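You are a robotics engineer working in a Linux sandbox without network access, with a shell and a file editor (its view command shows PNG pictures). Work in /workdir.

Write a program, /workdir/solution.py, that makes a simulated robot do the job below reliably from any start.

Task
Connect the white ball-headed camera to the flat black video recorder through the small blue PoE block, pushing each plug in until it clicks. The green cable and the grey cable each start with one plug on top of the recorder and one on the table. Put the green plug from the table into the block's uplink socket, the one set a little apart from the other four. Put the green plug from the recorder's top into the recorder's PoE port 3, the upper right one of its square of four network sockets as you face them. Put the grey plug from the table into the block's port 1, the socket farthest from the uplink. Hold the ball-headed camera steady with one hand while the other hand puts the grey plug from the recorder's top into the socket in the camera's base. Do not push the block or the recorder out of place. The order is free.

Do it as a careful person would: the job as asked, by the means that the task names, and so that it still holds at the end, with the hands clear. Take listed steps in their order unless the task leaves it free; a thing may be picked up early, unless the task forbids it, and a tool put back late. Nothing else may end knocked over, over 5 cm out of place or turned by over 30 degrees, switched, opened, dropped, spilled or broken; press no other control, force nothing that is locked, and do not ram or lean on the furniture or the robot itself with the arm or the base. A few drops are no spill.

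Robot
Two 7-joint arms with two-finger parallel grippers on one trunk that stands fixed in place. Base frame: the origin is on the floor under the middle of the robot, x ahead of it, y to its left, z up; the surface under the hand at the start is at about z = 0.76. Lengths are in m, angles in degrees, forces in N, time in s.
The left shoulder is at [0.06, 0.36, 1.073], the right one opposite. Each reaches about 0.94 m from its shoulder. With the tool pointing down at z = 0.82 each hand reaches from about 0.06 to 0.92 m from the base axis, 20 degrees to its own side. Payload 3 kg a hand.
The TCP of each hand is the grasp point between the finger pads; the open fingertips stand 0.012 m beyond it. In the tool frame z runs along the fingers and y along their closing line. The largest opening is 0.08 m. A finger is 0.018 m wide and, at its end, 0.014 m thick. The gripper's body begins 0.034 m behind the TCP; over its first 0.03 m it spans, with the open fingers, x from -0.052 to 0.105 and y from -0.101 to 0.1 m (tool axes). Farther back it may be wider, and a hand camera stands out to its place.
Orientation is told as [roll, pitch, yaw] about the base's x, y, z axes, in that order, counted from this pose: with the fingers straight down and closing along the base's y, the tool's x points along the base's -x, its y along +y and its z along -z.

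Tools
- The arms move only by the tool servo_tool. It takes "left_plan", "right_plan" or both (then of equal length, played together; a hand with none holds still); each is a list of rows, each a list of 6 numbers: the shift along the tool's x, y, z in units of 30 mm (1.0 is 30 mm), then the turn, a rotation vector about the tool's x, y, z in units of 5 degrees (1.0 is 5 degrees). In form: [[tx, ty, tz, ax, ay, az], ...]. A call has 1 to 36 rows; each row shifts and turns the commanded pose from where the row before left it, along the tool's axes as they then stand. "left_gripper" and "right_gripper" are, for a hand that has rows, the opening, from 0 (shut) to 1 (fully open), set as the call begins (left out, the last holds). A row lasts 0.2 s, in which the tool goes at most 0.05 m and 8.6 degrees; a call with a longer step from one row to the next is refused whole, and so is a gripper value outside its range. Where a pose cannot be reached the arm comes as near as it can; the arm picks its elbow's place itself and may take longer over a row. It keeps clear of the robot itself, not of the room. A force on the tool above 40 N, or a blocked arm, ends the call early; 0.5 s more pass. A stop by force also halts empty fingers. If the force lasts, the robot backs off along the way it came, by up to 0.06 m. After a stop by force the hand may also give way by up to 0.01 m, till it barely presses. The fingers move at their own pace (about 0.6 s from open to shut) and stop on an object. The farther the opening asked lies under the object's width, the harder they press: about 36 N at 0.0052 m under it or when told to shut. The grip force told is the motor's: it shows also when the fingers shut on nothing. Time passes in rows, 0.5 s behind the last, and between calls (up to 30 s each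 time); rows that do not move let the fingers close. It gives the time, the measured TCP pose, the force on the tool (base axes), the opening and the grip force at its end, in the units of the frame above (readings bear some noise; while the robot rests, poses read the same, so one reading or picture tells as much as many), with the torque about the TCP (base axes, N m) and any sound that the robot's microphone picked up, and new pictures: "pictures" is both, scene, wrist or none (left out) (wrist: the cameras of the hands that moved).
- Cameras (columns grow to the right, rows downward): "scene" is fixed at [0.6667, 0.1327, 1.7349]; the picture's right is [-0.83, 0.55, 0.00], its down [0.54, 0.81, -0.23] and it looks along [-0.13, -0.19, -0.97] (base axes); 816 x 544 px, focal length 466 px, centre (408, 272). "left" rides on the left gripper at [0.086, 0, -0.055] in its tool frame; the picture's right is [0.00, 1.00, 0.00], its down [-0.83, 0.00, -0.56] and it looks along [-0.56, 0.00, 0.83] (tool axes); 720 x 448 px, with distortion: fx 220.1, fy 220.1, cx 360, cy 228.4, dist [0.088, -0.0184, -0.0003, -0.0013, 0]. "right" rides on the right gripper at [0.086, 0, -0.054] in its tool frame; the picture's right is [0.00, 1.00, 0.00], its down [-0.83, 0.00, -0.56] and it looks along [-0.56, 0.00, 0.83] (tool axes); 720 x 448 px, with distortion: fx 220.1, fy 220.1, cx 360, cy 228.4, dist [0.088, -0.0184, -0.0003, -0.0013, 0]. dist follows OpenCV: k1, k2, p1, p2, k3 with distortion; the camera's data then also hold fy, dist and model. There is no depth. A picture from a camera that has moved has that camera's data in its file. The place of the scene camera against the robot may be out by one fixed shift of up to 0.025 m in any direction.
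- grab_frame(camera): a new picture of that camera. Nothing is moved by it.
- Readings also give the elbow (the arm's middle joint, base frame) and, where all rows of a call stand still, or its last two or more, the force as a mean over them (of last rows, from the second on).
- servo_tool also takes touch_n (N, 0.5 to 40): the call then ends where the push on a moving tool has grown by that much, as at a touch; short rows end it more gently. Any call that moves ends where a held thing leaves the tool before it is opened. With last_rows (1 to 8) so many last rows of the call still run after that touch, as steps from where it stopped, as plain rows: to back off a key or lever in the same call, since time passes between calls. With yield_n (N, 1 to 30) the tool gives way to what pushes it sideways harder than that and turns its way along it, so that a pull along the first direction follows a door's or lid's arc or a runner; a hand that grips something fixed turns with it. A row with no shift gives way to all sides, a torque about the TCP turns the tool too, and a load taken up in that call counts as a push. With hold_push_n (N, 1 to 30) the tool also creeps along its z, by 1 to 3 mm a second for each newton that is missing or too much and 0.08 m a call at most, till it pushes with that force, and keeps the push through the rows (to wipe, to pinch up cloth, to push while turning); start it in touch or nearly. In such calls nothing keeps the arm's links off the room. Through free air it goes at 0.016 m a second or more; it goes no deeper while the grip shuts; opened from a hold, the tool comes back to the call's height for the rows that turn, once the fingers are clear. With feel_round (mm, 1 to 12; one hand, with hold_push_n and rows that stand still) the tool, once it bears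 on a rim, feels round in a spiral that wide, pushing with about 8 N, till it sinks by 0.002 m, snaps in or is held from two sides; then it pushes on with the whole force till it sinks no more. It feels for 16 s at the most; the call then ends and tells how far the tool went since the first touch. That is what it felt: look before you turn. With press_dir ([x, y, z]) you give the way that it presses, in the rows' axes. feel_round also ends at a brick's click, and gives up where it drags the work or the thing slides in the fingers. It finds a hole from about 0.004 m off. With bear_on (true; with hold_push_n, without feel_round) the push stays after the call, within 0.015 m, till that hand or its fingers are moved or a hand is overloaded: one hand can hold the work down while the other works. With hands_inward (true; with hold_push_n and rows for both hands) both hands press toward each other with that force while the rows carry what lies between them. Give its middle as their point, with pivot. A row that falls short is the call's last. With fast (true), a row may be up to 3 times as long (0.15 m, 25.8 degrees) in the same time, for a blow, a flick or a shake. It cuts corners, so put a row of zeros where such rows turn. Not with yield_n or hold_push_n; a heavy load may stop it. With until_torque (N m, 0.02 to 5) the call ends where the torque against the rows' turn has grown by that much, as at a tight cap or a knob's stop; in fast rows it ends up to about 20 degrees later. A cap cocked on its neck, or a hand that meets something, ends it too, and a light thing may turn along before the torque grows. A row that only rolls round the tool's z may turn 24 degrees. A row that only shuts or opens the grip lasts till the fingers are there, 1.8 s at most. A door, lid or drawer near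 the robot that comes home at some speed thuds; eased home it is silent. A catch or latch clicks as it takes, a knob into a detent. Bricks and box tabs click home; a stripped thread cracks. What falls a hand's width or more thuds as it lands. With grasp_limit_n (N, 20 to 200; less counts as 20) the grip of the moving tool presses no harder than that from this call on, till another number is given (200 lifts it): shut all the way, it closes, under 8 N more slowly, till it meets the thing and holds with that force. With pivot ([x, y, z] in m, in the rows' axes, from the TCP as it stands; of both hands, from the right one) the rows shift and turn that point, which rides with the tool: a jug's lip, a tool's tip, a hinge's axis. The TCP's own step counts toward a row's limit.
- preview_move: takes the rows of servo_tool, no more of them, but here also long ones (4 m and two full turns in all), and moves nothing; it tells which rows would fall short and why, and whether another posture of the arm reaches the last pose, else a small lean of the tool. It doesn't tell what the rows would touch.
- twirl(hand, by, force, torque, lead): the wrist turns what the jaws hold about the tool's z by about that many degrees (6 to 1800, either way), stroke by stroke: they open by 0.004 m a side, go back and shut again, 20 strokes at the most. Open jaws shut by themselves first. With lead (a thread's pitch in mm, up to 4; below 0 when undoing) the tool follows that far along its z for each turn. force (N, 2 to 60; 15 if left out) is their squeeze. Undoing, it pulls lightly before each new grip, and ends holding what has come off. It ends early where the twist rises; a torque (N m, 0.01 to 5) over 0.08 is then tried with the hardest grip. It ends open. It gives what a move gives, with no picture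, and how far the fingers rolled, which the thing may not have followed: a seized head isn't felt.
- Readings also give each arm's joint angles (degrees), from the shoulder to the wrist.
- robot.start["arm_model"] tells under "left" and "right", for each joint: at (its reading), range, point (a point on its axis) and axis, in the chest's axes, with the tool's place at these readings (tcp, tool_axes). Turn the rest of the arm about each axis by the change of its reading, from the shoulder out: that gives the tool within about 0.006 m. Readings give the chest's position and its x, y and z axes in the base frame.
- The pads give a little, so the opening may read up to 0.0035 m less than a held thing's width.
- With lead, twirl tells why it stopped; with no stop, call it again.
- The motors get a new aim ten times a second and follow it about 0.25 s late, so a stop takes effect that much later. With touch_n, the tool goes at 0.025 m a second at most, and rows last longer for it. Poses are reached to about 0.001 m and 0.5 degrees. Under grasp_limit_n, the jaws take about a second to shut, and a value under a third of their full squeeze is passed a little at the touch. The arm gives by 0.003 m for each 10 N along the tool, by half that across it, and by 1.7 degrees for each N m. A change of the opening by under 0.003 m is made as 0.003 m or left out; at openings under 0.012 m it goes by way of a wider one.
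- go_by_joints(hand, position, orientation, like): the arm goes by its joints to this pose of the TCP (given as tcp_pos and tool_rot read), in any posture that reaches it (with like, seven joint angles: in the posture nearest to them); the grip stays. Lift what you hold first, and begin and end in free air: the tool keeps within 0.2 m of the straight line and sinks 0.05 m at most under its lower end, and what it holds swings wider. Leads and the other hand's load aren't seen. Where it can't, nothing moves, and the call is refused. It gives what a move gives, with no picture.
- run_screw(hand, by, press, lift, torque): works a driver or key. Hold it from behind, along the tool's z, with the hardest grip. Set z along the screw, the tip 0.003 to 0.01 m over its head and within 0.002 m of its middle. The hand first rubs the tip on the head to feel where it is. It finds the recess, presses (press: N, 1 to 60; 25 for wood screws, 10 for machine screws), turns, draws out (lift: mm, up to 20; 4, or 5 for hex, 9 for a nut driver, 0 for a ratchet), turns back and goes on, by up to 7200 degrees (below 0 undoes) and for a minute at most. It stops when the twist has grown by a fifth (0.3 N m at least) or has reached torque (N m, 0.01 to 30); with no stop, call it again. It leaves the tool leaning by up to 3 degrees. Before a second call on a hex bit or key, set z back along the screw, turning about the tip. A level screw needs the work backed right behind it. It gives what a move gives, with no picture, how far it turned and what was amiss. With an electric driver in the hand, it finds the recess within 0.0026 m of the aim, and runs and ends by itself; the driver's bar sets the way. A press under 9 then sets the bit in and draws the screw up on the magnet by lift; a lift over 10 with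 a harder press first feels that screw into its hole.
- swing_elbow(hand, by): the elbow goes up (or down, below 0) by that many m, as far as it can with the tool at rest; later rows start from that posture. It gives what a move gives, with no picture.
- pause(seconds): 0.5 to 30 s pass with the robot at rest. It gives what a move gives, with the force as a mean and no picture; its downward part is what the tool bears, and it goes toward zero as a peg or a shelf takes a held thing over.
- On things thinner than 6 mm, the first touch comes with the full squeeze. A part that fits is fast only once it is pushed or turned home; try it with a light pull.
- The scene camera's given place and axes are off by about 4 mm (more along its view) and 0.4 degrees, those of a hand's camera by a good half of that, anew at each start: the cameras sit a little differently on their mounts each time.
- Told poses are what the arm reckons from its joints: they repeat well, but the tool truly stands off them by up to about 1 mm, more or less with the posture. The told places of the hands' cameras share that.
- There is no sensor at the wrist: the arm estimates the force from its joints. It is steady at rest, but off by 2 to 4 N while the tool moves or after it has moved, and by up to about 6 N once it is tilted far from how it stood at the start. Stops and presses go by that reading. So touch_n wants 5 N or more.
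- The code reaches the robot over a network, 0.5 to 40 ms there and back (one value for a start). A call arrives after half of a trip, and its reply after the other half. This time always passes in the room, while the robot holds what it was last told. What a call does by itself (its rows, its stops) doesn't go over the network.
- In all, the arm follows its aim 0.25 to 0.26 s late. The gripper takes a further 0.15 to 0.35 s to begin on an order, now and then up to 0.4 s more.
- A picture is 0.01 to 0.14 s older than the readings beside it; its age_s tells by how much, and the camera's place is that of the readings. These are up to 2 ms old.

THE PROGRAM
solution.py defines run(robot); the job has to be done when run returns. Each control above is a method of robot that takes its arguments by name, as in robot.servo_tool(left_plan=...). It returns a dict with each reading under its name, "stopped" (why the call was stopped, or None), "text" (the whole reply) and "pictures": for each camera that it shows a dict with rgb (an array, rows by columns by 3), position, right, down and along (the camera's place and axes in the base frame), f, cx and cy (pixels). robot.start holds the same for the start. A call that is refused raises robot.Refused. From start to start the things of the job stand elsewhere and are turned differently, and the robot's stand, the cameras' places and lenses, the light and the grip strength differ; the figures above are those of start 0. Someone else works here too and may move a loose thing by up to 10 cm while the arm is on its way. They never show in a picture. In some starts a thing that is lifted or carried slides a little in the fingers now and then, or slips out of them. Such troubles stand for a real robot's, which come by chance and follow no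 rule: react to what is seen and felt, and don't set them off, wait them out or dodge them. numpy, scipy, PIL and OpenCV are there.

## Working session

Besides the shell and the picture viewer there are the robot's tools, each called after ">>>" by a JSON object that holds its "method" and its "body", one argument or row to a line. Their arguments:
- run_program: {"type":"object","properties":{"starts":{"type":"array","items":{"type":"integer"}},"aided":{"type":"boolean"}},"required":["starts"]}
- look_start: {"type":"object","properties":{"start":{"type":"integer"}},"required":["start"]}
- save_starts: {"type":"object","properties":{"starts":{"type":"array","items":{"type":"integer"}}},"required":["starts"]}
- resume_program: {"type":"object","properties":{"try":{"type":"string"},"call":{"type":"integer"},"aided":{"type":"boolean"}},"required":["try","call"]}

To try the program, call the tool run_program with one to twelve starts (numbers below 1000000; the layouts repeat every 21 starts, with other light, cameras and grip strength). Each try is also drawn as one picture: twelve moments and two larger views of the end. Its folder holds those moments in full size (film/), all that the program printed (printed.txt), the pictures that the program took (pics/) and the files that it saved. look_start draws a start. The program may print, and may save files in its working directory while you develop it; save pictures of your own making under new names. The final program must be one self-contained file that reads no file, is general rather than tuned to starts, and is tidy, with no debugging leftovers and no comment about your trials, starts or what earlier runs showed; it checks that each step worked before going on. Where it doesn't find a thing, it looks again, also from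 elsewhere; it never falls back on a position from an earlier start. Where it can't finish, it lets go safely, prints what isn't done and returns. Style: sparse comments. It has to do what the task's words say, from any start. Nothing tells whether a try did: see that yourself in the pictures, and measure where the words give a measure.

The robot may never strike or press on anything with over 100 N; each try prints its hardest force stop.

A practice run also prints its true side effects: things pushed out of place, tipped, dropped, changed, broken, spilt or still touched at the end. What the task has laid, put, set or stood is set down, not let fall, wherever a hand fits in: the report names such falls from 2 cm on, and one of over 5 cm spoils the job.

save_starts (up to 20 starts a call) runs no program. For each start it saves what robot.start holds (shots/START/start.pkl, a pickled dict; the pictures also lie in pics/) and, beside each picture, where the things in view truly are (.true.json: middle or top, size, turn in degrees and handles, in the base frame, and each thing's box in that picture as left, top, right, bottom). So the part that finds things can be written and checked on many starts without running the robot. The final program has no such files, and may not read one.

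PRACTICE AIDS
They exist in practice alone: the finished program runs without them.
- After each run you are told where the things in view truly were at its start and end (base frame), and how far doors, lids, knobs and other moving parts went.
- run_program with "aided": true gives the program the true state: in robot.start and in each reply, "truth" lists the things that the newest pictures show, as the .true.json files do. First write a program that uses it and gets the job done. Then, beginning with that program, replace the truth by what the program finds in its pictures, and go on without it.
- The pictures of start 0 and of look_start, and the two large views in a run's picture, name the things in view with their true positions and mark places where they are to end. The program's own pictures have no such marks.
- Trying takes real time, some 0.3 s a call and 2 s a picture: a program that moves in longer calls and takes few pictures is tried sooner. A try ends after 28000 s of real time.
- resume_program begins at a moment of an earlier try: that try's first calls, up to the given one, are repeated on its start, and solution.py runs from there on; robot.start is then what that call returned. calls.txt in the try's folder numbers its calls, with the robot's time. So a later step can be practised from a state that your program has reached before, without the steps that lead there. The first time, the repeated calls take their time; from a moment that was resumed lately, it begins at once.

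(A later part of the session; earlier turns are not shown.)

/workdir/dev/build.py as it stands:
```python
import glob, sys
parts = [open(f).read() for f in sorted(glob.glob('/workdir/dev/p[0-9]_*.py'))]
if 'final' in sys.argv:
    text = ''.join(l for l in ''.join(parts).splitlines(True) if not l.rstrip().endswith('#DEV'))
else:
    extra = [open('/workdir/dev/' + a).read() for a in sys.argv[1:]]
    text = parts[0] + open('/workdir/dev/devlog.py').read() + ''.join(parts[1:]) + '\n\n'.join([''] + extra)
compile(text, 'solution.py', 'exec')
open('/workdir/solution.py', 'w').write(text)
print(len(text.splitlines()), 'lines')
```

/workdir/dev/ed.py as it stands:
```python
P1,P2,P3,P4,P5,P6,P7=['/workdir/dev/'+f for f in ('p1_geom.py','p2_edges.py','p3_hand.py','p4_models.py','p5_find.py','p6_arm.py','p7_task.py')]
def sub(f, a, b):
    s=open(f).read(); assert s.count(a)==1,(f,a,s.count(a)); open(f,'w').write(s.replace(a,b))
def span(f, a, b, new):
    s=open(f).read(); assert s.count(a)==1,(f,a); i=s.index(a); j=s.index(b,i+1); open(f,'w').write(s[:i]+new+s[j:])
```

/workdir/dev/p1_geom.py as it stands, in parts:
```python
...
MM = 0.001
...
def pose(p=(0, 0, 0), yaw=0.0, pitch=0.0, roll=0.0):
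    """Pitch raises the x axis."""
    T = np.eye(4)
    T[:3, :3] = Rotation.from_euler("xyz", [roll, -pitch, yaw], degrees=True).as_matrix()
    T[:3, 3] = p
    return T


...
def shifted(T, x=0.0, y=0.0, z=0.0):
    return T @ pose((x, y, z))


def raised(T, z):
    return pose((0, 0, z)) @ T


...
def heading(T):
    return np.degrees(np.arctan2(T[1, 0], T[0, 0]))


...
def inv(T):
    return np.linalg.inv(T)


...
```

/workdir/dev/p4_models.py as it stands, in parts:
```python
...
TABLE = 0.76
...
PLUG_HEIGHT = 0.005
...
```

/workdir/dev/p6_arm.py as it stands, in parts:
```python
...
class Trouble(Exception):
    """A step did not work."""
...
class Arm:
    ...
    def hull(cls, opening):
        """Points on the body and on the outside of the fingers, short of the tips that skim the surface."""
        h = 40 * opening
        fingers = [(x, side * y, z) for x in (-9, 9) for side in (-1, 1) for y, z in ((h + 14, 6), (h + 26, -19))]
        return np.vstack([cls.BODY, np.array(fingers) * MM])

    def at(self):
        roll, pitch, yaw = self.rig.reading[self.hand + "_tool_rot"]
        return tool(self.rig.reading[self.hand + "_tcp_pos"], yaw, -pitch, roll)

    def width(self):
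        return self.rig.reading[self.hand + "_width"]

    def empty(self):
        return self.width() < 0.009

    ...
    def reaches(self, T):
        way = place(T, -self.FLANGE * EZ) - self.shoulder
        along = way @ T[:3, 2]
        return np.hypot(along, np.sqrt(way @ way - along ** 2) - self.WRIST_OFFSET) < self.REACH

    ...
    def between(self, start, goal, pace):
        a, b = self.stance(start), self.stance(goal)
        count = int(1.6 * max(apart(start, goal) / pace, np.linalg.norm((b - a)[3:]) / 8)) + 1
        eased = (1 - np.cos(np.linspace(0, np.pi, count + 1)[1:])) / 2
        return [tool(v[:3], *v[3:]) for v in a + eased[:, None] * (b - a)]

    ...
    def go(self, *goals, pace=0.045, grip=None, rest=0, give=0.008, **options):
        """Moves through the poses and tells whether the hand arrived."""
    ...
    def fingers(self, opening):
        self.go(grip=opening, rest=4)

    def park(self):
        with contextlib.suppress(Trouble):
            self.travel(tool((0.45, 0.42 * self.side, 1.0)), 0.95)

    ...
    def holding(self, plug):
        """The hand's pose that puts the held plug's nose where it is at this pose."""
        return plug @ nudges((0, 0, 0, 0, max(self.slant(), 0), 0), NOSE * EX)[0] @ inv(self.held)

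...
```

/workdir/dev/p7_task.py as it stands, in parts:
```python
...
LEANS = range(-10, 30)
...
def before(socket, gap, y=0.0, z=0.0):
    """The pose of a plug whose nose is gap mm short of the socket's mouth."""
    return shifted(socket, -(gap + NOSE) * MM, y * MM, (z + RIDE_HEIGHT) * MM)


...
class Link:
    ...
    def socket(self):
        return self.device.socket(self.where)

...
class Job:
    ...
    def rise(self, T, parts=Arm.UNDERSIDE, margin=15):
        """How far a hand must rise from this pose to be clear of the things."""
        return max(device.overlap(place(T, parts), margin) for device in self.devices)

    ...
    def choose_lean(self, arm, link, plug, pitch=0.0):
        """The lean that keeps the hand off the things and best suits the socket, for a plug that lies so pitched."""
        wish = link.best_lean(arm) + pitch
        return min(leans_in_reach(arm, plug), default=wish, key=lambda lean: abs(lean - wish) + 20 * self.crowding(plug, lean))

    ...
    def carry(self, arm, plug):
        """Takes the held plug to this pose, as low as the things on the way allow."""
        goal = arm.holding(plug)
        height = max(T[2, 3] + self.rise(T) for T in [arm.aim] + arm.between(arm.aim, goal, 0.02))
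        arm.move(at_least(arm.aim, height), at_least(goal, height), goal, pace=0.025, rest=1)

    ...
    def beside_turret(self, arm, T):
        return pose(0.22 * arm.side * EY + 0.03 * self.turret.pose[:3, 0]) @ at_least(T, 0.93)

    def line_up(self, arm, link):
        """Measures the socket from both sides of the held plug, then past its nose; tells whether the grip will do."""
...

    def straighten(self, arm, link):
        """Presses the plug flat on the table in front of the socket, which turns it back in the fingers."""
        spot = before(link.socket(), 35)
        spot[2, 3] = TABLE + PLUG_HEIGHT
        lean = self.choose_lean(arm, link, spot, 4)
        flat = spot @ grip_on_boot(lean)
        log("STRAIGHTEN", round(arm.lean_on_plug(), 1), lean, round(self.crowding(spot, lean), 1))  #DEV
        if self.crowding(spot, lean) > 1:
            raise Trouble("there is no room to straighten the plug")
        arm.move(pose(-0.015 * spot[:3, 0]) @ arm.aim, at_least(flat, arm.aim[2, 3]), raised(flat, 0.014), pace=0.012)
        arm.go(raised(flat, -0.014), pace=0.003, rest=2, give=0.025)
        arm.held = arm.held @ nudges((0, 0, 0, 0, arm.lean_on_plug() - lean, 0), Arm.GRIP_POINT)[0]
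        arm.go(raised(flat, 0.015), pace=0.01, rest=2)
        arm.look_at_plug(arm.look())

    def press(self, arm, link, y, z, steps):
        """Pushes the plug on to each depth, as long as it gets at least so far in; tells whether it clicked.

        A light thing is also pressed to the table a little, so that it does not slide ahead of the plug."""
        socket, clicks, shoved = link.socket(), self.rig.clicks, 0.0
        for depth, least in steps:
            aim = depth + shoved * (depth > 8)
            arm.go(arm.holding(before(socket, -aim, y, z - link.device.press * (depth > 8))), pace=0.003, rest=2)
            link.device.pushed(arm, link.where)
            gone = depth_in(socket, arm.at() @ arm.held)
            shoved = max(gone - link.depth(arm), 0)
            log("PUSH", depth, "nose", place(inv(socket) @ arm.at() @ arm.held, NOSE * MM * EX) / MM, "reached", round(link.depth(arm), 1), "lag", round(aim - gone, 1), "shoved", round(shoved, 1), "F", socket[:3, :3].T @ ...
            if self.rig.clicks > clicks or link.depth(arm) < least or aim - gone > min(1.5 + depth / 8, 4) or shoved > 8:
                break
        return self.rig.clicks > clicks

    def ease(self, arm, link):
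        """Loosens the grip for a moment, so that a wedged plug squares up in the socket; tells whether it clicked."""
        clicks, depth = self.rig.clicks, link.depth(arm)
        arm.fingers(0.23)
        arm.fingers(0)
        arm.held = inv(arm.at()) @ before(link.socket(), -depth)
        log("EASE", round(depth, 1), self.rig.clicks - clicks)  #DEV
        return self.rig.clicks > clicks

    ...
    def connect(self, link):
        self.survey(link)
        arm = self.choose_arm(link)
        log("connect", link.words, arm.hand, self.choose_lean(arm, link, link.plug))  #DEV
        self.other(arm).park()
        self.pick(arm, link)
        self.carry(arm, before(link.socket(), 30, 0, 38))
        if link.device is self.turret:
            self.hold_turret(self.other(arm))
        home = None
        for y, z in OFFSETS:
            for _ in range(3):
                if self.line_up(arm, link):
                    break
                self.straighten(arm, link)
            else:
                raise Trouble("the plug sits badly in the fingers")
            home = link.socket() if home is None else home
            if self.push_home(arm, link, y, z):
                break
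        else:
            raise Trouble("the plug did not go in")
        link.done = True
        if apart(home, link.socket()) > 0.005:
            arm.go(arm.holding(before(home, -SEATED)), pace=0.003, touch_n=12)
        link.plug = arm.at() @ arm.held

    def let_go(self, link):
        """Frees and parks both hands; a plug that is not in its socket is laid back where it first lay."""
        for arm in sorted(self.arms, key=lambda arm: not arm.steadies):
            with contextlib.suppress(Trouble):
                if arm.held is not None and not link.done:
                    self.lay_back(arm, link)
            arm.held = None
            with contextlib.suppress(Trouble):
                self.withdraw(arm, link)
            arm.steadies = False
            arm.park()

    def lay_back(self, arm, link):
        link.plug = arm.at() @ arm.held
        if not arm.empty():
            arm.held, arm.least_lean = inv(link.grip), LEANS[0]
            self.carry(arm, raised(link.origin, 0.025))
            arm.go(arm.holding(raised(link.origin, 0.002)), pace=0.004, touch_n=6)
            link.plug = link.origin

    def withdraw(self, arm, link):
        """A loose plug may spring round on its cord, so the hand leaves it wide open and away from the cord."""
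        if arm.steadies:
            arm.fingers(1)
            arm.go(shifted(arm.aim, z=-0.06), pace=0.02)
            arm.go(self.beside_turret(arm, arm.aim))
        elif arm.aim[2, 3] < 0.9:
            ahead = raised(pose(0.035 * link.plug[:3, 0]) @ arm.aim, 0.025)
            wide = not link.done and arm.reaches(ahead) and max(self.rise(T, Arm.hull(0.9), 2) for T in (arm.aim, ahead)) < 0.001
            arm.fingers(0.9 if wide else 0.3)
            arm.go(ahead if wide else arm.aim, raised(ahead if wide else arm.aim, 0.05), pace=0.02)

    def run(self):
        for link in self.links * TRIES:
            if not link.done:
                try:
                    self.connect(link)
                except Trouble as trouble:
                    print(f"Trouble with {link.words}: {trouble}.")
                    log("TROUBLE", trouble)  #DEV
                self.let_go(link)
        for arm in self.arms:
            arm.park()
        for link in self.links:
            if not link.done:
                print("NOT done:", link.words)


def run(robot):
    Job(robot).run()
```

```bash
cd /workdir; cat dev/x9.py; cat dev/p5_find.py; cat dev/p1_geom.py
```

```text
_pick = Job.pick
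_once = set()
def _slid(self, arm, link):
    _pick(self, arm, link)
    if link not in _once:
        _once.add(link)
        P = arm.aim @ arm.held
        goal = raised(P @ nudges((0, 0, 0, 0, -20, 0), Arm.GRIP_POINT)[0] @ inv(arm.held), 0.0015)
        if arm.reaches(goal):
            held, arm.held = arm.held, None
            arm.fingers(AJAR); arm.move(goal, pace=0.005, rest=1); arm.fingers(0)
            arm.held = held
Job.pick = _slid
# ---------------------------------------------------------------- finding

def scan(edges, views, z, yaws, step, count, favour_near=0):
    """The places on the table where the pictures, laid out on the plane at z, best match a flat outline."""
    xs, ys = np.arange(0.3, 1.12, step), np.arange(-0.62, 0.62, step)
    grid = np.stack(np.meshgrid(xs, ys, [z], indexing="ij"), -1)[:, :, 0]
    field, weight = 0, 0
    for view in views:
        uv = view.project(grid)
        flat = cv2.GaussianBlur(np.sqrt(sample(view.grey, uv) + 10), (0, 0), 0.8)
        g = np.dstack([cv2.Sobel(flat, -1, 0, 1), cv2.Sobel(flat, -1, 1, 0)]) / 8
        g /= cv2.dilate(np.linalg.norm(g, axis=2), np.ones((5, 5)))[..., None] + 0.1
        free = cv2.erode(sample(view.free, uv), np.ones((5, 5)))
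        free *= (np.linalg.norm(grid - view.camera[:3, 3], axis=2).astype(np.float32) / 0.75) ** -favour_near
        field, weight = field + g * free[..., None], weight + free
    field = field / (weight[..., None] + 1)
    edges = np.array(edges)[:, :, :2]
    points = np.concatenate([edges[:, 0] * (1 - t) + edges[:, 1] * t for t in (0.17, 0.5, 0.83)]) * MM / step
    normals = np.tile(edges[:, 2] / np.linalg.norm(edges[:, 2], axis=1, keepdims=True), (3, 1))
    half = int(np.linalg.norm(points, axis=1).max()) + 2
    scores = []
    for yaw in yaws:
        R = pose(yaw=yaw)[:2, :2]
        kernel = np.zeros((2 * half + 1, 2 * half + 1, 2), np.float32)
        np.add.at(kernel, tuple(np.round(points @ R.T).astype(int).T + half), normals @ R.T / len(points))
        scores.append(sum(cv2.filter2D(field[..., k], -1, kernel[..., k], borderType=cv2.BORDER_CONSTANT) for k in (0, 1)))
    best, turn = np.max(scores, 0), np.argmax(scores, 0)
    peaks = np.argwhere(best >= cv2.dilate(best, np.ones((min(half, 15),) * 2)))
    peaks = peaks[np.argsort(-best[tuple(peaks.T)])[:count]]
    return [pose((xs[i], ys[j], z), yaws[turn[i, j]]) for i, j in peaks]


def tint(points, views):
    """The typical colour at these points, with the white of the fingers as (1, 1, 1)."""
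    seen = []
    for view in views:
        uv = view.project(points)
        seen.append((sample(view.rgb, uv) / view.white)[sample(view.free, uv) > 0.99])
    seen = np.concatenate(seen)
    return np.median(seen, 0) + 0.01 if len(seen) > 3 else np.zeros(3)


def patch(x, y, z):
    return np.array(list(itertools.product(np.linspace(-x, x, 5), np.linspace(-y, y, 5), [z]))) * MM


class Device:
    """A thing with sockets. Its pose has the origin on the table under its middle."""
    turns = (0,)
    least_lean, best_lean, press = 4, 14, 0.0
    spacing, least_share = 0.02, 0.55
    pose = None

    def socket(self, where):
        return self.pose @ pose(np.array(where) * MM)

    def overlap(self, points, margin):
        """How far the points must rise to pass over the thing."""
        x, y, z = np.abs(place(inv(self.pose), points)).T / MM
        return max((((x < a + margin) & (y < b + margin)) * (h + margin - z)).max() for a, b, h in self.bulk) * MM

    def find(self, views):
        """Looks over the whole table."""
        span = (3 * self.step / MM, 0.6 * self.step / MM)
        guesses = [raised(T, -self.height) for T in scan(self.top, views, TABLE + self.height, self.yaws, self.step, 12)]
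        guesses = [T for T in guesses if self.looks_right(tint(place(T, self.patch), views))]
        guesses = [search(self.body, T @ pose(yaw=turn), views, 1.0, x=span, y=span) for T in guesses for turn in self.turns]
        guesses = [(guess, 0.0) for guess, _ in sorted(guesses, key=lambda g: -g[1])[:3]]
        best, found = self.least, None
        for guess, trust in guesses + [(self.pose, 0.05)] * (self.pose is not None):
            guess = pose((*guess[:2, 3], TABLE), heading(guess))
            for x, y, yaw in ((3, 3, 5), (45, 12, 0), (3, 3, 3)):
                guess, _ = search(self.body, guess, views, 0.8, x=(x, 1), y=(y, 1), yaw=(yaw, 1))
            T, _ = fit(self.body, guess, views, (4, 4, 1, 0, 0, 3))
            score = agreement(self.body, T[None], views, 1.0)[0] + trust
            if score > best:
                best, found = score, T
        log("find", self.name, show(found), round(best, 2))  #DEV
        if found is not None:
            self.pose = found
        return found is not None

    def track(self, views, where, reach, turn):
        """Measures the pose anew from close pictures, if the socket is within reach (mm) of where it was.

        The fit has to beat those one socket further on, or it may have caught a neighbour."""
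        step = max(reach / 8, 0.5)
        guess = pose((*self.pose[:2, 3], TABLE), heading(self.pose))
        guess, _ = search(self.face, guess, views, 0.5 + step / 2, where,
                          x=(reach, 2 * step), y=(reach, step), z=(2, step), yaw=(turn, 2))
        (T, share), *rivals = [fit(self.face, shifted(guess, y=k * self.spacing), views, (2, 2, 1, 0.15, 0.15, 1.5), where)
                               for k in (0, -1, 1)]
        log("track", self.name, show(T @ pose(np.array(where) * MM)), round(share, 2), len(views), round(max(r for _, r in rivals), 2))  #DEV
        found = share > max(self.least_share, *(rival - 0.03 for _, rival in rivals))
        if found:
            self.pose = T
        return found

    def centre(self, view, where):
        """Corrects the socket's place across the line of sight from the picture that also shows the plug."""
        T, share = fit(MOUTH, self.socket(where), [view], (0, 0.6, 0.6, 0, 0, 0), reaches=(1.75, 1.25))
        log("centre", show(inv(self.socket(where)) @ T)[1:3], round(share, 2))  #DEV
        if share > 0.5:
            self.pose = T @ pose(-np.array(where) * MM)

    def pushed(self, arm, where):
        """Follows the thing as a plug shoves it; a heavy or held one stays put."""


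class Block(Device):
    name, height, step, least, yaws = "PoE block", 0.03, 0.003, 0.5, np.arange(-90, 90, 4)
    top, body, face, patch = BLOCK_TOP, Model(BLOCK_TOP), BLOCK_FACE, patch(30, 50, 30)
    bulk = [(40, 63, 30)]
    press = 0.7

    @staticmethod
    def looks_right(c):
        return c[2] > 1.08 * c[0]

    def pushed(self, arm, where):
        view = arm.look()
        arm.hide_plug(view)
        guess, _ = search(self.face, self.pose, [view], 0.5, where, x=(8, 1), y=(2, 0.5), yaw=(4, 1))
        self.pose, _ = fit(self.face, guess, [view], (2, 1, 0.15, 0, 0, 1.5), where)


class Recorder(Device):
    name, height, step, least, yaws = "recorder", RECORDER_HEIGHT, 0.005, 0.36, np.arange(-90, 90, 2)
    top, body, face, patch = RECORDER_TOP, Model(RECORDER_TOP), RECORDER_FACE, patch(120, 160, 47)
    bulk = [(143, 188, 47)]
    spacing = 0.017

    @staticmethod
    def looks_right(c):
        return 0.6 * c.max() < c.min() and c.max() < 0.7 and c[2] < c[0]

    def under(self, T):
        x, y, _ = place(inv(self.pose), T[:3, 3])
        return abs(x) < 0.1425 and abs(y) < 0.1875


class Turret(Device):
    name, height, step, least, yaws, turns = "camera", 0.015, 0.003, 0.6, [0], range(0, 360, 12)
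    top, body, face, patch = ring((0, 0, 0), TurretShape.BASE, EZ), TurretBody(), TurretFront(), patch(20, 20, 40)
    bulk = [(38, 34, 90), (62, 48, 23)]
    least_lean, best_lean, least_share = 15, 20, 0.3

    @staticmethod
    def looks_right(c):
        return c.min() > 0.5


def plug_colour(T, view):
    boot = np.array([(x, y, 4) for x in (-9, -6, -3) for y in (-4, 4)] + [(-14, 0, 3), (-18, 0, 3)]) * MM
    c = tint(place(T, boot), [view])
    if c[1] > 1.1 * max(c[0], c[2]):
        return "green"
    return "grey" if c.min() > max(0.7 * c.max(), 0.45) else None


def green_light(view, points):
    """The brightness in the channel in which both kinds of cord stand out."""
    return np.sqrt(sample(view.rgb, view.project(points))[..., 1] + 10)


def plug_likeness(T, view):
    """The correlation of the picture with a bright plug that has a white nose and a cord."""
    x, y = np.meshgrid(np.arange(-42, 36.1, 1.5), np.arange(-12, 12.1))
    half = np.interp(x, (-23, -12, -10, 2, 3), (2.8, 5.3, 6.7, 6.7, 6))
    shape = np.clip(np.minimum(half - abs(y), NOSE + 0.5 - x) / 3 + 0.5, 0, 1)
    points = place(T, np.dstack([x, y, np.full_like(x, 2)]) * MM)
    light = green_light(view, points)
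    used = (sample(view.free, view.project(points)) > 0.99) & (x >= -30)
    nose = tint(place(shifted(T, 0.014), patch(5, 3, 3)), [view])
    cord = np.median(np.ptp(light[:, x[0] < -28], axis=0))
    if used.mean() < 0.6 or nose[1] > 1.28 * nose[0] or cord < 0.3 * np.ptp(light):
        return 0.0
    return np.corrcoef(shape[used], light[used])[0, 1]


def fit_plug(guess, views, reach, turn):
    """The plug's pose, a score up to 1 and its colour, from the nearest picture that shows the place."""
    view = min(views, key=lambda view: apart(view.camera, guess) - sample(view.free, view.project(guess[None, :3, 3]))[0])
    guess, _ = search(PLUG, guess, [view], 0.8, x=(reach, 1), y=(reach, 1), yaw=(turn, 2.5))
    T, _ = fit(PLUG, guess, [view], (2, 2, 0.5, 0, 0, 4))
    return T, (plug_likeness(T, view) + agreement(PLUG, T[None], [view], 0.6)[0]) / 2, plug_colour(T, view)


def find_plugs(views, recorder):
    """Pose, score and colour of what looks like a plug on the table or on the recorder."""
    found = []
    for z in (TABLE + PLUG_HEIGHT, TABLE + RECORDER_HEIGHT + PLUG_HEIGHT):
        on_top = z > TABLE + RECORDER_HEIGHT
        for guess in scan(PLUG.edges / MM, views, z + 0.003, np.arange(0, 360, 10), 0.0016, 30, favour_near=12):
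            if recorder.under(guess) == on_top:
                found.append(fit_plug(raised(guess, -0.003), views, 4, 10))
    for T, score, colour in found: colour and score > 0.7 and log("plug", colour, show(T), round(score, 2))  #DEV
    return found


def trace_cord(plug, view):
    """Poses along the cord behind a lying plug, at those places where nothing else lies beside it."""
    probe = np.array([[(x, y, 0) for x in range(-18, -2, 3)] for y in (0, -5.5, 5.5)]) * MM
    sides = np.array([(0, side * y, 0) for side in (-1, 1) for y in range(10, 32, 2)]) * MM
    T, cord = raised(shifted(plug, -0.02), -0.002), []
    for _ in range(30):
        ways = [T @ pose(yaw=turn) for turn in range(-30, 31, 3)]
        light = green_light(view, np.array([place(way, probe) for way in ways])).mean(2)
        ridge = light[:, 0] - light[:, 1:].mean(1)
        if ridge.max() < 1.0:
            break
        T = shifted(ways[ridge.argmax()], -0.008)
        if np.ptp(green_light(view, place(T, sides))) < 0.7 * ridge.max():
            cord.append(T)
    return cord


"""Wires a turret camera to a video recorder through a PoE block.

Things are found in the hand cameras' pictures by fitting edge models of their shapes. A pose is a
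4x4 matrix; a thing's x axis is the way a plug goes in, its z axis is up. Models are in millimetres.
"""
import contextlib
import itertools

import cv2
import numpy as np
from scipy.spatial.transform import Rotation

MM = 0.001
EX, EY, EZ = np.eye(3)
DOWN = np.diag([-1.0, 1.0, -1.0])
HANDS = ("left", "right")


# ---------------------------------------------------------------- poses

def pose(p=(0, 0, 0), yaw=0.0, pitch=0.0, roll=0.0):
    """Pitch raises the x axis."""
    T = np.eye(4)
    T[:3, :3] = Rotation.from_euler("xyz", [roll, -pitch, yaw], degrees=True).as_matrix()
    T[:3, 3] = p
    return T


def tool(p=(0, 0, 0), yaw=0.0, lean=0.0, roll=0.0):
    """Fingers down, leaning forward by lean."""
    T = pose(p, yaw, lean, roll)
    T[:3, :3] = T[:3, :3] @ DOWN
    return T


def shifted(T, x=0.0, y=0.0, z=0.0):
    return T @ pose((x, y, z))


def raised(T, z):
    return pose((0, 0, z)) @ T


def at_least(T, z):
    return raised(T, max(z - T[2, 3], 0.0))


def angles(T):
    """Yaw, pitch and roll as pose() takes them."""
    roll, pitch, yaw = Rotation.from_matrix(T[:3, :3]).as_euler("xyz", degrees=True)
    return yaw, -pitch, roll


def heading(T):
    return np.degrees(np.arctan2(T[1, 0], T[0, 0]))


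def wrap(angle):
    return (angle + 180.0) % 360.0 - 180.0


def inv(T):
    return np.linalg.inv(T)


def place(T, points):
    return points @ T[:3, :3].T + T[:3, 3]


def apart(A, B):
    return float(np.linalg.norm(A[:3, 3] - B[:3, 3]))


def turn_between(A, B):
    return float(np.degrees(Rotation.from_matrix(A[:3, :3].T @ B[:3, :3]).magnitude()))


def nudges(q, pivot=(0, 0, 0)):
    """Poses from rows of (x, y, z in mm, roll, pitch, yaw in degrees), turning about pivot (mm)."""
    q = np.atleast_2d(q)
    T = np.tile(np.eye(4), (len(q), 1, 1))
    T[:, :3, :3] = Rotation.from_euler("xyz", q[:, 3:] * [1, -1, 1], degrees=True).as_matrix()
    T[:, :3, 3] = (q[:, :3] + pivot - T[:, :3, :3] @ pivot) * MM
    return T
```

```bash
cd /workdir; python3 - <<'E'
exec(open('/workdir/dev/ed.py').read())
span(P7, '    def let_go(self, link):', '    def run(self):', '''    def let_go(self, link):
        """Frees and parks both hands; a plug that is not in its socket is laid back where it first lay."""
        for arm in sorted(self.arms, key=lambda arm: not arm.steadies):
            with contextlib.suppress(Trouble):
                if arm.held is not None and not link.done:
                    self.lay_back(arm, link)
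            arm.held = None
            with contextlib.suppress(Trouble):
                self.withdraw(arm)
            arm.steadies = False
            arm.park()

    def lay_back(self, arm, link):
        """A loose plug may spring round on its cord, so the hand leaves it wide open and away from the cord."""
        link.plug = arm.at() @ arm.held
        if arm.empty():
            return
        arm.held, arm.least_lean = inv(link.grip), LEANS[0]
        self.carry(arm, raised(link.origin, 0.025))
        arm.go(arm.holding(raised(link.origin, 0.002)), pace=0.004, touch_n=6)
        link.plug, arm.held = link.origin, None
        way = [arm.aim] + arm.between(arm.aim, raised(pose(0.035 * link.plug[:3, 0]) @ arm.aim, 0.025), 0.01)
        if arm.reaches(way[-1]) and max(self.rise(T, Arm.hull(0.9), 2) for T in way) < MM:
            arm.fingers(0.9)
            arm.go(way[-1], pace=0.02, touch_n=12)

    def withdraw(self, arm):
        if arm.steadies:
            arm.fingers(1)
            arm.go(shifted(arm.aim, z=-0.06), pace=0.02)
            arm.go(self.beside_turret(arm, arm.aim))
        elif arm.aim[2, 3] < 0.9:
            if arm.width() < 0.02:
                arm.fingers(0.3)
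            arm.go(raised(arm.aim, 0.05), pace=0.02)

''')
span(P7, '    def straighten(self, arm, link):', '        flat = spot @', '''    def straighten(self, arm, link):
        """Presses the plug flat on the table in front of the socket, which turns it back in the fingers."""
        spots = [pose((*before(link.socket(), gap)[:2, 3], TABLE + PLUG_HEIGHT), heading(link.socket())) for gap in (35, 25, 15)]
        spot = max(spots, key=lambda T: self.choose_lean(arm, link, T, 4))
        lean = self.choose_lean(arm, link, spot, 4)
''')
sub(P7, '''        arm.fingers(0.23)
''', '''        arm.fingers(0.23)
        arm.aim = arm.at()
''')
sub(P7, '''            for _ in range(3):
                if self.line_up(arm, link):
                    break
                self.straighten(arm, link)
            else:
                raise Trouble("the plug sits badly in the fingers")
''', '''            self.square_up(arm, link)
''')
sub(P7, '''    def press(self, arm, link, y, z, steps):''', '''    def square_up(self, arm, link):
        for attempt in range(4):
            if attempt:
                self.straighten(arm, link)
            if self.line_up(arm, link):
                return
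        raise Trouble("the plug sits badly in the fingers")

    def press(self, arm, link, y, z, steps):''')
E
grep -n "STRAIGHTEN\|EASE\|TROUBLE" runs/036_start127/log.txt | cut -c1-200; python3 dev/build.py x9.py; cat dev/rs.py
```

```text
37:STRAIGHTEN -6.1 18 0.0
127:STRAIGHTEN -4.9 18 0.0
197:STRAIGHTEN -9.2 18 -0.0
226:TROUBLE the plug slipped out of the fingers
280:STRAIGHTEN -0.3 5 -0.0
294:STRAIGHTEN 4.6 4 -0.0
308:STRAIGHTEN 4.2 0 -0.0
314:TROUBLE the plug sits badly in the fingers
349:TROUBLE the plug sits badly in the fingers
382:TROUBLE the plug was hemmed in and had to be drawn out by its cord
433:STRAIGHTEN 29.0 18 -0.0
1289 lines
import sys,glob,re
for d in sorted(sum([glob.glob(f'/workdir/runs/{a}*') for a in sys.argv[1:]],[])):
    s=int(d.split('start')[1]); out=[]; t=0; push=None
    try: L=open(d+'/log.txt').read().splitlines()
    except FileNotFoundError: continue
    for l in L+['end']:
        w=l.split()
        if w[0]=='go': t=w[2]
        if w[0]=='PUSH':
            push=(w[1],w[w.index('shoved')+1],w[-1])
            if w[-1]!='0': out.append(f'ok@{w[1]}'+(f'/sh{push[1]}' if float(push[1])>0 else '')); push=None
        elif push and w[0] in('track','connect','TROUBLE','end','find'):
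            out.append(f'miss@{push[0]}'); push=None
        if w[0] in('EASE','PULL'): out.append(w[0].lower()+':'+'/'.join(w[1:]))
        if w[0]=='connect': out.append('| '+{'uplink':'U','1':'P1','3':'P3','camera':'T'}[w[-3]]+' '+w[-2][0]+w[-1])
        if w[0]=='TROUBLE': out.append(f'!!({t}s '+' '.join(w[1:])+')')
        if w[0]=='STRAIGHTEN': out.append('str:'+w[1])
        if 'SHORT' in w: out.append(f'short({t})')
    print(d.split('/')[-1],f'L{s%21}',t,' '.join(out))
```

```bash
cd /workdir; python3 - <<'E'
exec(open('/workdir/dev/ed.py').read())
sub(P7, '''            if arm.width() < 0.02:
                arm.fingers(0.3)
''', '''            arm.fingers(min(max(arm.width() / 0.08 + 0.1, 0.3), 1))
''')
E
python3 dev/build.py x9.py
```

```text
1288 lines
```

>>> {"method": "run_program", "body": {
  "starts": [127,113,126,130],
  "aided": true
}}

```text
start 127: the program ran to its end; ended at 311 s after 170 calls; force stops 0; side effects: none; picture: runs/037_start127/film.png
truly, at the start (base frame, m): second green network plug middle [0.72, 0.13, 0.765], turned -90.0 degrees; poe block uplink port middle [0.843, 0.159, 0.774], turned -90.0 degrees; first green network plug middle [0.692, -0.356, 0.813], turned -55.0 degrees; third poe port middle [0.625, -0.294, 0.791], turned -55.0 degrees; second grey network plug middle [0.69, 0.24, 0.765], turned -90.0 degrees; first poe block port middle [0.843, 0.249, 0.774], turned -90.0 degrees; turret camera middle [0.604, -0.022, 0.776], turned 85.0 degrees; first grey network plug middle [0.67, -0.23, 0.812], turned -90.0 degrees; first grey network plug latch middle [0.683, -0.23, 0.817], turned to -0.0 degrees (shut 0.0, open 8.0); grey network cable middle [0.593, -0.192, 0.78]; first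 green network plug latch middle [0.702, -0.348, 0.819], turned to -0.0 degrees (shut 0.0, open 8.0); turret camera head middle [0.597, -0.021, 0.817], turned to -0.0 degrees (shut 0.0, open 60.0); camera adapter lead middle [0.588, 0.32, 0.771]; recorder poe adapter lead middle [0.541, 0.318, 0.765]; green network cable middle [0.762, -0.18, 0.789]; second grey network plug latch middle [0.704, 0.24, 0.77], turned to -0.0 degrees (shut 0.0, open 8.0)
truly, at the end (base frame, m): second green network plug middle [0.828, 0.158, 0.773], turned -91.0 degrees; poe block uplink port middle [0.845, 0.158, 0.774], turned -91.0 degrees; first green network plug middle [0.611, -0.304, 0.79], turned -55.0 degrees; third poe port middle [0.625, -0.294, 0.791], turned -55.0 degrees; second grey network plug middle [0.83, 0.248, 0.773], turned -91.0 degrees; first poe block port middle [0.848, 0.248, 0.774], turned -91.0 degrees; turret camera middle [0.603, -0.022, 0.776], turned 84.0 degrees; first grey network plug middle [0.665, -0.029, 0.77], turned 84.0 degrees; recorder poe adapter middle [0.58, 0.474, 0.809], turned -90.0 degrees; recorder poe power plug middle [0.5, 0.36, 0.765], turned 180.0 degrees; recorder poe adapter lead middle [0.541, 0.318, 0.765]; camera adapter lead middle [0.588, 0.32, 0.771]; second left outlet switch middle [0.676, 0.49, 0.801], turned to 12.0 degrees (shut -12.0, open 12.0); camera power plug middle [0.67, 0.34, 0.765], turned 180.0 degrees; camera adapter middle [0.72, 0.478, 0.805], turned -90.0 degrees; alarm input terminal block middle [0.743, -0.493, 0.791], turned -55.0 degrees
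truly, parts that move: first grey network plug latch turns from 0 (shut) to 8 (open) degrees: -0 at the start, -0 to 2.7 on the way, -0 at the end; first green network plug latch turns from 0 (shut) to 8 (open) degrees: -0 at the start, -0 to -0 on the way, -0 at the end; turret camera head turns from 0 (shut) to 60 (open) degrees: -0 at the start, -0 to 1.1 on the way, 0.7 at the end; second grey network plug latch turns from 0 (shut) to 8 (open) degrees: -0 at the start, -0 to -0 on the way, -0 at the end; second green network plug latch turns from 0 (shut) to 8 (open) degrees: -0 at the start, -0 to -0 on the way, -0 at the end; first blue network plug latch turns from 0 (shut) to 8 (open) degrees: -0 at the start, -0 to -0 on the way, -0 at the end; second blue network plug latch turns from 0 (shut) to 8 (open) degrees: -0 at the start, -0 to -0 on the way, -0 at the end; second left outlet switch turns from -12 (shut) to 12 (open) degrees: 12 at the start, 12 to 12 on the way, 12 at the end

start 113: the program ran to its end; ended at 291 s after 164 calls; force stops 0; side effects: none; picture: runs/037_start113/film.png
truly, at the start (base frame, m): second green network plug middle [0.72, 0.13, 0.765], turned -90.0 degrees; poe block uplink port middle [0.843, 0.159, 0.774], turned -90.0 degrees; first green network plug middle [0.692, -0.356, 0.813], turned -55.0 degrees; second grey network plug middle [0.69, 0.24, 0.765], turned -90.0 degrees; first poe block port middle [0.843, 0.249, 0.774], turned -90.0 degrees; turret camera middle [0.625, -0.01, 0.776], turned -163.0 degrees; first grey network plug middle [0.67, -0.23, 0.812], turned -90.0 degrees; turret camera network port middle [0.612, 0.033, 0.771], turned -163.0 degrees; recorder poe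 adapter lead middle [0.541, 0.317, 0.765]; camera adapter lead middle [0.582, 0.327, 0.771]; recorder poe power plug middle [0.5, 0.36, 0.765], turned 180.0 degrees; recorder poe adapter middle [0.58, 0.474, 0.809], turned -90.0 degrees; camera power plug middle [0.67, 0.34, 0.765], turned 180.0 degrees; second grey network plug latch middle [0.704, 0.24, 0.77], turned to -0.0 degrees (shut 0.0, open 8.0); first left outlet switch middle [0.536, 0.49, 0.801], turned to 12.0 degrees (shut -12.0, open 12.0); grey network cable middle [0.556, -0.192, 0.769]
truly, at the end (base frame, m): second green network plug middle [0.832, 0.158, 0.773], turned -90.0 degrees; first green network plug middle [0.61, -0.304, 0.79], turned -55.0 degrees; third poe port middle [0.625, -0.294, 0.791], turned -55.0 degrees; second grey network plug middle [0.826, 0.248, 0.771], turned -89.0 degrees; first poe block port middle [0.849, 0.249, 0.774], turned -90.0 degrees; turret camera middle [0.624, -0.012, 0.776], turned -165.0 degrees; first grey network plug middle [0.608, 0.048, 0.77], turned -165.0 degrees; turret camera network port middle [0.612, 0.031, 0.771], turned -165.0 degrees; first left outlet switch middle [0.536, 0.49, 0.801], turned to 12.0 degrees (shut -12.0, open 12.0); recorder poe adapter middle [0.58, 0.474, 0.809], turned -90.0 degrees; recorder poe power plug middle [0.5, 0.36, 0.765], turned 180.0 degrees; recorder poe adapter lead middle [0.541, 0.317, 0.765]; camera adapter lead middle [0.582, 0.327, 0.771]; second left outlet switch middle [0.676, 0.49, 0.801], turned to 12.0 degrees (shut -12.0, open 12.0); camera power plug middle [0.67, 0.34, 0.765], turned 180.0 degrees; camera adapter middle [0.72, 0.478, 0.805], turned -90.0 degrees
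truly, parts that move: second grey network plug latch turns from 0 (shut) to 8 (open) degrees: -0 at the start, -0 to 1 on the way, -0 at the end; first left outlet switch turns from -12 (shut) to 12 (open) degrees: 12 at the start, 12 to 12 on the way, 12 at the end; second green network plug latch turns from 0 (shut) to 8 (open) degrees: -0 at the start, -0 to 2.4 on the way, -0 at the end; turret camera head turns from 0 (shut) to 60 (open) degrees: -0 at the start, -0.9 to 0.7 on the way, 0.7 at the end; first blue network plug latch turns from 0 (shut) to 8 (open) degrees: -0 at the start, -0 to -0 on the way, -0 at the end; first grey network plug latch turns from 0 (shut) to 8 (open) degrees: -0 at the start, -0 to -0 on the way, -0 at the end; first green network plug latch turns from 0 (shut) to 8 (open) degrees: -0 at the start, -0 to 3.9 on the way, -0 at the end; second blue network plug latch turns from 0 (shut) to 8 (open) degrees: -0 at the start, -0 to -0 on the way, -0 at the end

start 126: the program ran to its end; ended at 311 s after 170 calls; force stops 0; side effects: none; picture: runs/037_start126/film.png
truly, at the start (base frame, m): second green network plug middle [0.72, 0.13, 0.765], turned -90.0 degrees; poe block uplink port middle [0.843, 0.159, 0.774], turned -90.0 degrees; first green network plug middle [0.691, -0.356, 0.813], turned -55.0 degrees; second grey network plug middle [0.691, 0.24, 0.765], turned -90.0 degrees; first poe block port middle [0.843, 0.249, 0.774], turned -90.0 degrees; turret camera middle [0.616, -0.022, 0.776], turned -85.0 degrees; first grey network plug middle [0.67, -0.23, 0.812], turned -90.0 degrees; turret camera network port middle [0.572, -0.026, 0.771], turned -85.0 degrees; camera adapter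 lead middle [0.584, 0.321, 0.771]; recorder poe adapter lead middle [0.541, 0.317, 0.765]; second grey network plug latch middle [0.704, 0.24, 0.77], turned to -0.0 degrees (shut 0.0, open 8.0); camera power plug middle [0.67, 0.34, 0.765], turned 180.0 degrees; recorder poe power plug middle [0.5, 0.36, 0.765], turned 180.0 degrees; recorder poe adapter middle [0.58, 0.474, 0.809], turned -90.0 degrees; second green network plug latch middle [0.733, 0.13, 0.77], turned to -0.0 degrees (shut 0.0, open 8.0); first left outlet switch middle [0.536, 0.49, 0.801], turned to 12.0 degrees (shut -12.0, open 12.0)
truly, at the end (base frame, m): second green network plug middle [0.828, 0.159, 0.773], turned -90.0 degrees; poe block uplink port middle [0.846, 0.159, 0.774], turned -90.0 degrees; first green network plug middle [0.61, -0.304, 0.79], turned -55.0 degrees; third poe port middle [0.625, -0.294, 0.791], turned -55.0 degrees; second grey network plug middle [0.828, 0.249, 0.773], turned -90.0 degrees; first poe block port middle [0.845, 0.249, 0.774], turned -90.0 degrees; turret camera middle [0.616, -0.023, 0.776], turned -85.0 degrees; first grey network plug middle [0.555, -0.028, 0.77], turned -85.0 degrees; turret camera network port middle [0.572, -0.026, 0.771], turned -85.0 degrees; recorder poe power plug middle [0.5, 0.36, 0.765], turned 180.0 degrees; recorder poe adapter lead middle [0.541, 0.317, 0.765]; camera adapter lead middle [0.584, 0.321, 0.771]; camera power plug middle [0.67, 0.34, 0.765], turned 180.0 degrees; alarm input terminal block middle [0.743, -0.493, 0.791], turned -55.0 degrees; grey network cable middle [0.552, -0.096, 0.771]; video recorder middle [0.804, -0.326, 0.783], turned -55.0 degrees
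truly, parts that move: second grey network plug latch turns from 0 (shut) to 8 (open) degrees: -0 at the start, -0 to -0 on the way, -0 at the end; second green network plug latch turns from 0 (shut) to 8 (open) degrees: -0 at the start, -0 to -0 on the way, -0 at the end; first left outlet switch turns from -12 (shut) to 12 (open) degrees: 12 at the start, 12 to 12 on the way, 12 at the end; turret camera head turns from 0 (shut) to 60 (open) degrees: -0 at the start, -0.1 to -0 on the way, -0.1 at the end; first blue network plug latch turns from 0 (shut) to 8 (open) degrees: -0 at the start, -0 to -0 on the way, -0 at the end; first grey network plug latch turns from 0 (shut) to 8 (open) degrees: -0 at the start, -0 to 4.2 on the way, -0 at the end; first green network plug latch turns from 0 (shut) to 8 (open) degrees: -0 at the start, -0 to -0 on the way, -0 at the end; second blue network plug latch turns from 0 (shut) to 8 (open) degrees: -0 at the start, -0 to -0 on the way, -0 at the end

start 130: the program ran to its end; ended at 382 s after 198 calls; force stops 0; side effects: none; picture: runs/037_start130/film.png
truly, at the start (base frame, m): second green network plug middle [0.82, 0.18, 0.765], turned -90.0 degrees; poe block uplink port middle [0.943, 0.209, 0.774], turned -90.0 degrees; first green network plug middle [0.792, -0.306, 0.813], turned -55.0 degrees; third poe port middle [0.725, -0.244, 0.791], turned -55.0 degrees; second grey network plug middle [0.79, 0.29, 0.765], turned -90.0 degrees; first poe block port middle [0.943, 0.299, 0.774], turned -90.0 degrees; turret camera middle [0.71, 0.02, 0.776], turned -90.0 degrees; first grey network plug middle [0.77, -0.18, 0.812], turned -90.0 degrees; turret camera network port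 middle [0.666, 0.02, 0.771], turned -90.0 degrees; first grey network plug latch middle [0.783, -0.18, 0.816], turned to -0.0 degrees (shut 0.0, open 8.0); first green network plug latch middle [0.802, -0.298, 0.818], turned to -0.0 degrees (shut 0.0, open 8.0); turret camera head middle [0.717, 0.02, 0.817], turned to -0.0 degrees (shut 0.0, open 60.0); green network cable middle [0.859, -0.128, 0.79]; grey network cable middle [0.72, 0.0, 0.768]; recorder poe adapter lead middle [0.641, 0.367, 0.765]; camera adapter lead middle [0.69, 0.373, 0.771]
truly, at the end (base frame, m): second green network plug middle [0.928, 0.208, 0.773], turned -90.0 degrees; poe block uplink port middle [0.946, 0.208, 0.774], turned -90.0 degrees; first green network plug middle [0.71, -0.254, 0.79], turned -55.0 degrees; second grey network plug middle [0.928, 0.298, 0.773], turned -90.0 degrees; first poe block port middle [0.945, 0.298, 0.774], turned -90.0 degrees; turret camera middle [0.71, 0.02, 0.776], turned -90.0 degrees; first grey network plug middle [0.648, 0.02, 0.77], turned -90.0 degrees; turret camera network port middle [0.666, 0.02, 0.771], turned -90.0 degrees; recorder poe power plug middle [0.6, 0.41, 0.765], turned 180.0 degrees; first left outlet switch middle [0.636, 0.54, 0.801], turned to 12.0 degrees (shut -12.0, open 12.0); recorder poe adapter lead middle [0.641, 0.367, 0.765]; recorder poe adapter middle [0.68, 0.524, 0.809], turned -90.0 degrees; camera adapter lead middle [0.69, 0.373, 0.771]; camera power plug middle [0.77, 0.39, 0.765], turned 180.0 degrees; second left outlet switch middle [0.776, 0.54, 0.801], turned to 12.0 degrees (shut -12.0, open 12.0); camera lead splitter middle [0.455, -0.76, 0.765], turned -90.0 degrees
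truly, parts that move: first grey network plug latch turns from 0 (shut) to 8 (open) degrees: -0 at the start, -0 to -0 on the way, -0 at the end; first green network plug latch turns from 0 (shut) to 8 (open) degrees: -0 at the start, -0 to 2.4 on the way, -0 at the end; turret camera head turns from 0 (shut) to 60 (open) degrees: -0 at the start, -0.2 to -0 on the way, -0.2 at the end; second grey network plug latch turns from 0 (shut) to 8 (open) degrees: -0 at the start, -0 to -0 on the way, -0 at the end; second green network plug latch turns from 0 (shut) to 8 (open) degrees: -0 at the start, -0 to -0 on the way, -0 at the end; first blue network plug latch turns from 0 (shut) to 8 (open) degrees: -0 at the start, -0 to -0 on the way, -0 at the end; second blue network plug latch turns from 0 (shut) to 8 (open) degrees: -0 at the start, -0 to -0 on the way, -0 at the end; first left outlet switch turns from -12 (shut) to 12 (open) degrees: 12 at the start, 12 to 12 on the way, 12 at the end
Trouble with the grey plug from the table in the block's port 1: the plug slipped out of the fingers.
Trouble with the grey plug from the table in the block's port 1: the plug slipped out of the fingers.
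```

```bash
cd /workdir; python3 dev/rs.py 037 | cut -c1-500; grep -n "connect\|PUSH\|EASE\|PULL\|TROUBLE\|STRAIGHTEN\|^grip" runs/037_start113/log.txt | cut -c1-170 | head -50
```

```text
037_start113 L8 290.8 | U l14 str:-5.8 ok@15/sh1.0 | P1 l14 ease:12.2/0 short(129.6) pull:13.8 miss@17 | P3 r14 str:-9.9 ok@15 | T l21 ok@14
037_start126 L0 311.4 | U l14 str:-5.6 ok@14/sh2.4 | P1 l14 str:-5.6 ok@14 | P3 r14 str:-9.8 ok@14 | T r20 str:-0.2 ok@15
037_start127 L1 311.2 | U l14 str:-5.8 ok@14/sh0.9 | P1 l14 ease:13.0/1 miss@16 | P3 r14 str:-9.1 ok@14 | T r20 str:-0.0 ok@15
037_start130 L4 382.0 | U l29 str:8.1 ease:15.5/1 miss@16 | P1 l25 short(109.0) !!(109.0s the plug slipped out of the fingers) | P3 r14 str:-13.0 ok@15 | T r20 str:1.7 ok@14 | P1 l25 short(319.0) !!(319.0s the plug slipped out of the fingers) | P1 l25 ok@14/sh1.3
12:connect the green plug from the table in the block's uplink left 14
24:grip 4 -9.9 4.5 -3.4 9.4
36:grip 4 9.8 4.3 -0.8 6.9
37:STRAIGHTEN -5.8 18 0.0
50:grip 4 -9.3 4.1 -2.6 9.9
56:grip 4 -8.9 4.1 -2.5 10.1
60:PUSH 4 nose [ 3.97 0.05 -0.83] reached 3.2 lag 0.0 shoved 0.7 F [0.8 1.2 0.2] 0
63:PUSH 8 nose [ 8.17 0.06 -1.13] reached 7.8 lag -0.2 shoved 0.4 F [0.7 2.1 1.1] 0
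66:PUSH 14 nose [14.29 0.07 -1.78] reached 13.4 lag 0.1 shoved 0.8 F [-1. 1.3 0.6] 0
69:PUSH 15 nose [15.59 -0.32 -1.38] reached 14.5 lag 0.3 shoved 1.0 F [-1.6 0.7 1.1] 1
86:connect the grey plug from the table in the block's port 1 left 14
98:grip 4 -9.9 4.9 -2.7 10.6
110:grip 4 4.8 4.9 -1.9 7.2
116:grip 4 5.0 4.9 -2.0 8.1
120:PUSH 4 nose [ 4.6 0.19 -0.5 ] reached 4.4 lag -0.6 shoved 0.2 F [0.21 2.3 1.59] 0
123:PUSH 8 nose [ 7.7 -0.11 -0.4 ] reached 7.8 lag 0.3 shoved 0 F [-2.3 1.42 3.49] 0
126:PUSH 14 nose [13.5 -0.03 0. ] reached 10.1 lag 0.5 shoved 3.3 F [-3.2 0.72 5.4 ] 0
129:PUSH 15 nose [17.08 -0.06 0.06] reached 11.5 lag 1.3 shoved 5.6 F [-4.6 0.93 6.29] 0
132:PUSH 16 nose [21.35 0.1 0.16] reached 12.2 lag 0.2 shoved 9.1 F [-3.8 1.03 5.89] 0
135:EASE 12.2 0
138:PUSH 14 nose [13.85 0.07 -1.35] reached 13.6 lag 0.1 shoved 0.3 F [-5.66 1.8 7.29] 0
141:PUSH 16 nose [15.85 0.12 -1.15] reached 13.2 lag 0.4 shoved 2.7 F [-7.31 1.18 7.89] 0
144:PUSH 17 nose [19.69 -0.19 -1.45] reached 13.7 lag -0.0 shoved 6.0 F [-6.72 1.32 7.09] 0
147:PULL 13.8
165:connect the green plug from the recorder in its port 3 right 14
177:grip 4 -5.5 3.8 -3.1 27.1
189:grip 4 13.9 3.2 -0.8 23.0
190:STRAIGHTEN -9.9 18 0.0
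203:grip 4 -12.7 2.8 -3.3 26.9
209:grip 4 -12.5 2.8 -3.2 26.8
212:PUSH 4 nose [ 4.05 0.16 -0.89] reached 4.0 lag -0.0 shoved 0.0 F [-0.08 1.78 1. ] 0
214:PUSH 8 nose [ 7.92 -0.28 -1.39] reached 7.9 lag 0.1 shoved 0.0 F [0.84 1.86 1.7 ] 0
216:PUSH 14 nose [13.99 0.15 -1.65] reached 14.0 lag 0.0 shoved 0.0 F [-0.28 0.81 -1.4 ] 0
218:PUSH 15 nose [15.71 -0.13 -1.73] reached 15.7 lag -0.7 shoved 0.0 F [1.2 1.85 0.2 ] 1
234:connect the grey plug from the recorder in the camera left 21
246:grip 15 -5.7 4.9 -4.1 5.9
262:grip 15 -5.7 4.9 -4.0 5.7
268:grip 15 -5.4 4.9 -3.9 5.2
271:PUSH 4 nose [ 4.22 0.18 -0.31] reached 4.2 lag -0.2 shoved 0.0 F [-1.45 -0.48 1.5 ] 0
273:PUSH 8 nose [ 6.96 0.15 -0.66] reached 7.0 lag 1.0 shoved 0.0 F [-3.6 -1.31 3. ] 0
275:PUSH 14 nose [13. 0.69 -0.26] reached 13.0 lag 1.0 shoved 0.0 F [-5.04 3.03 2.7 ] 1
```

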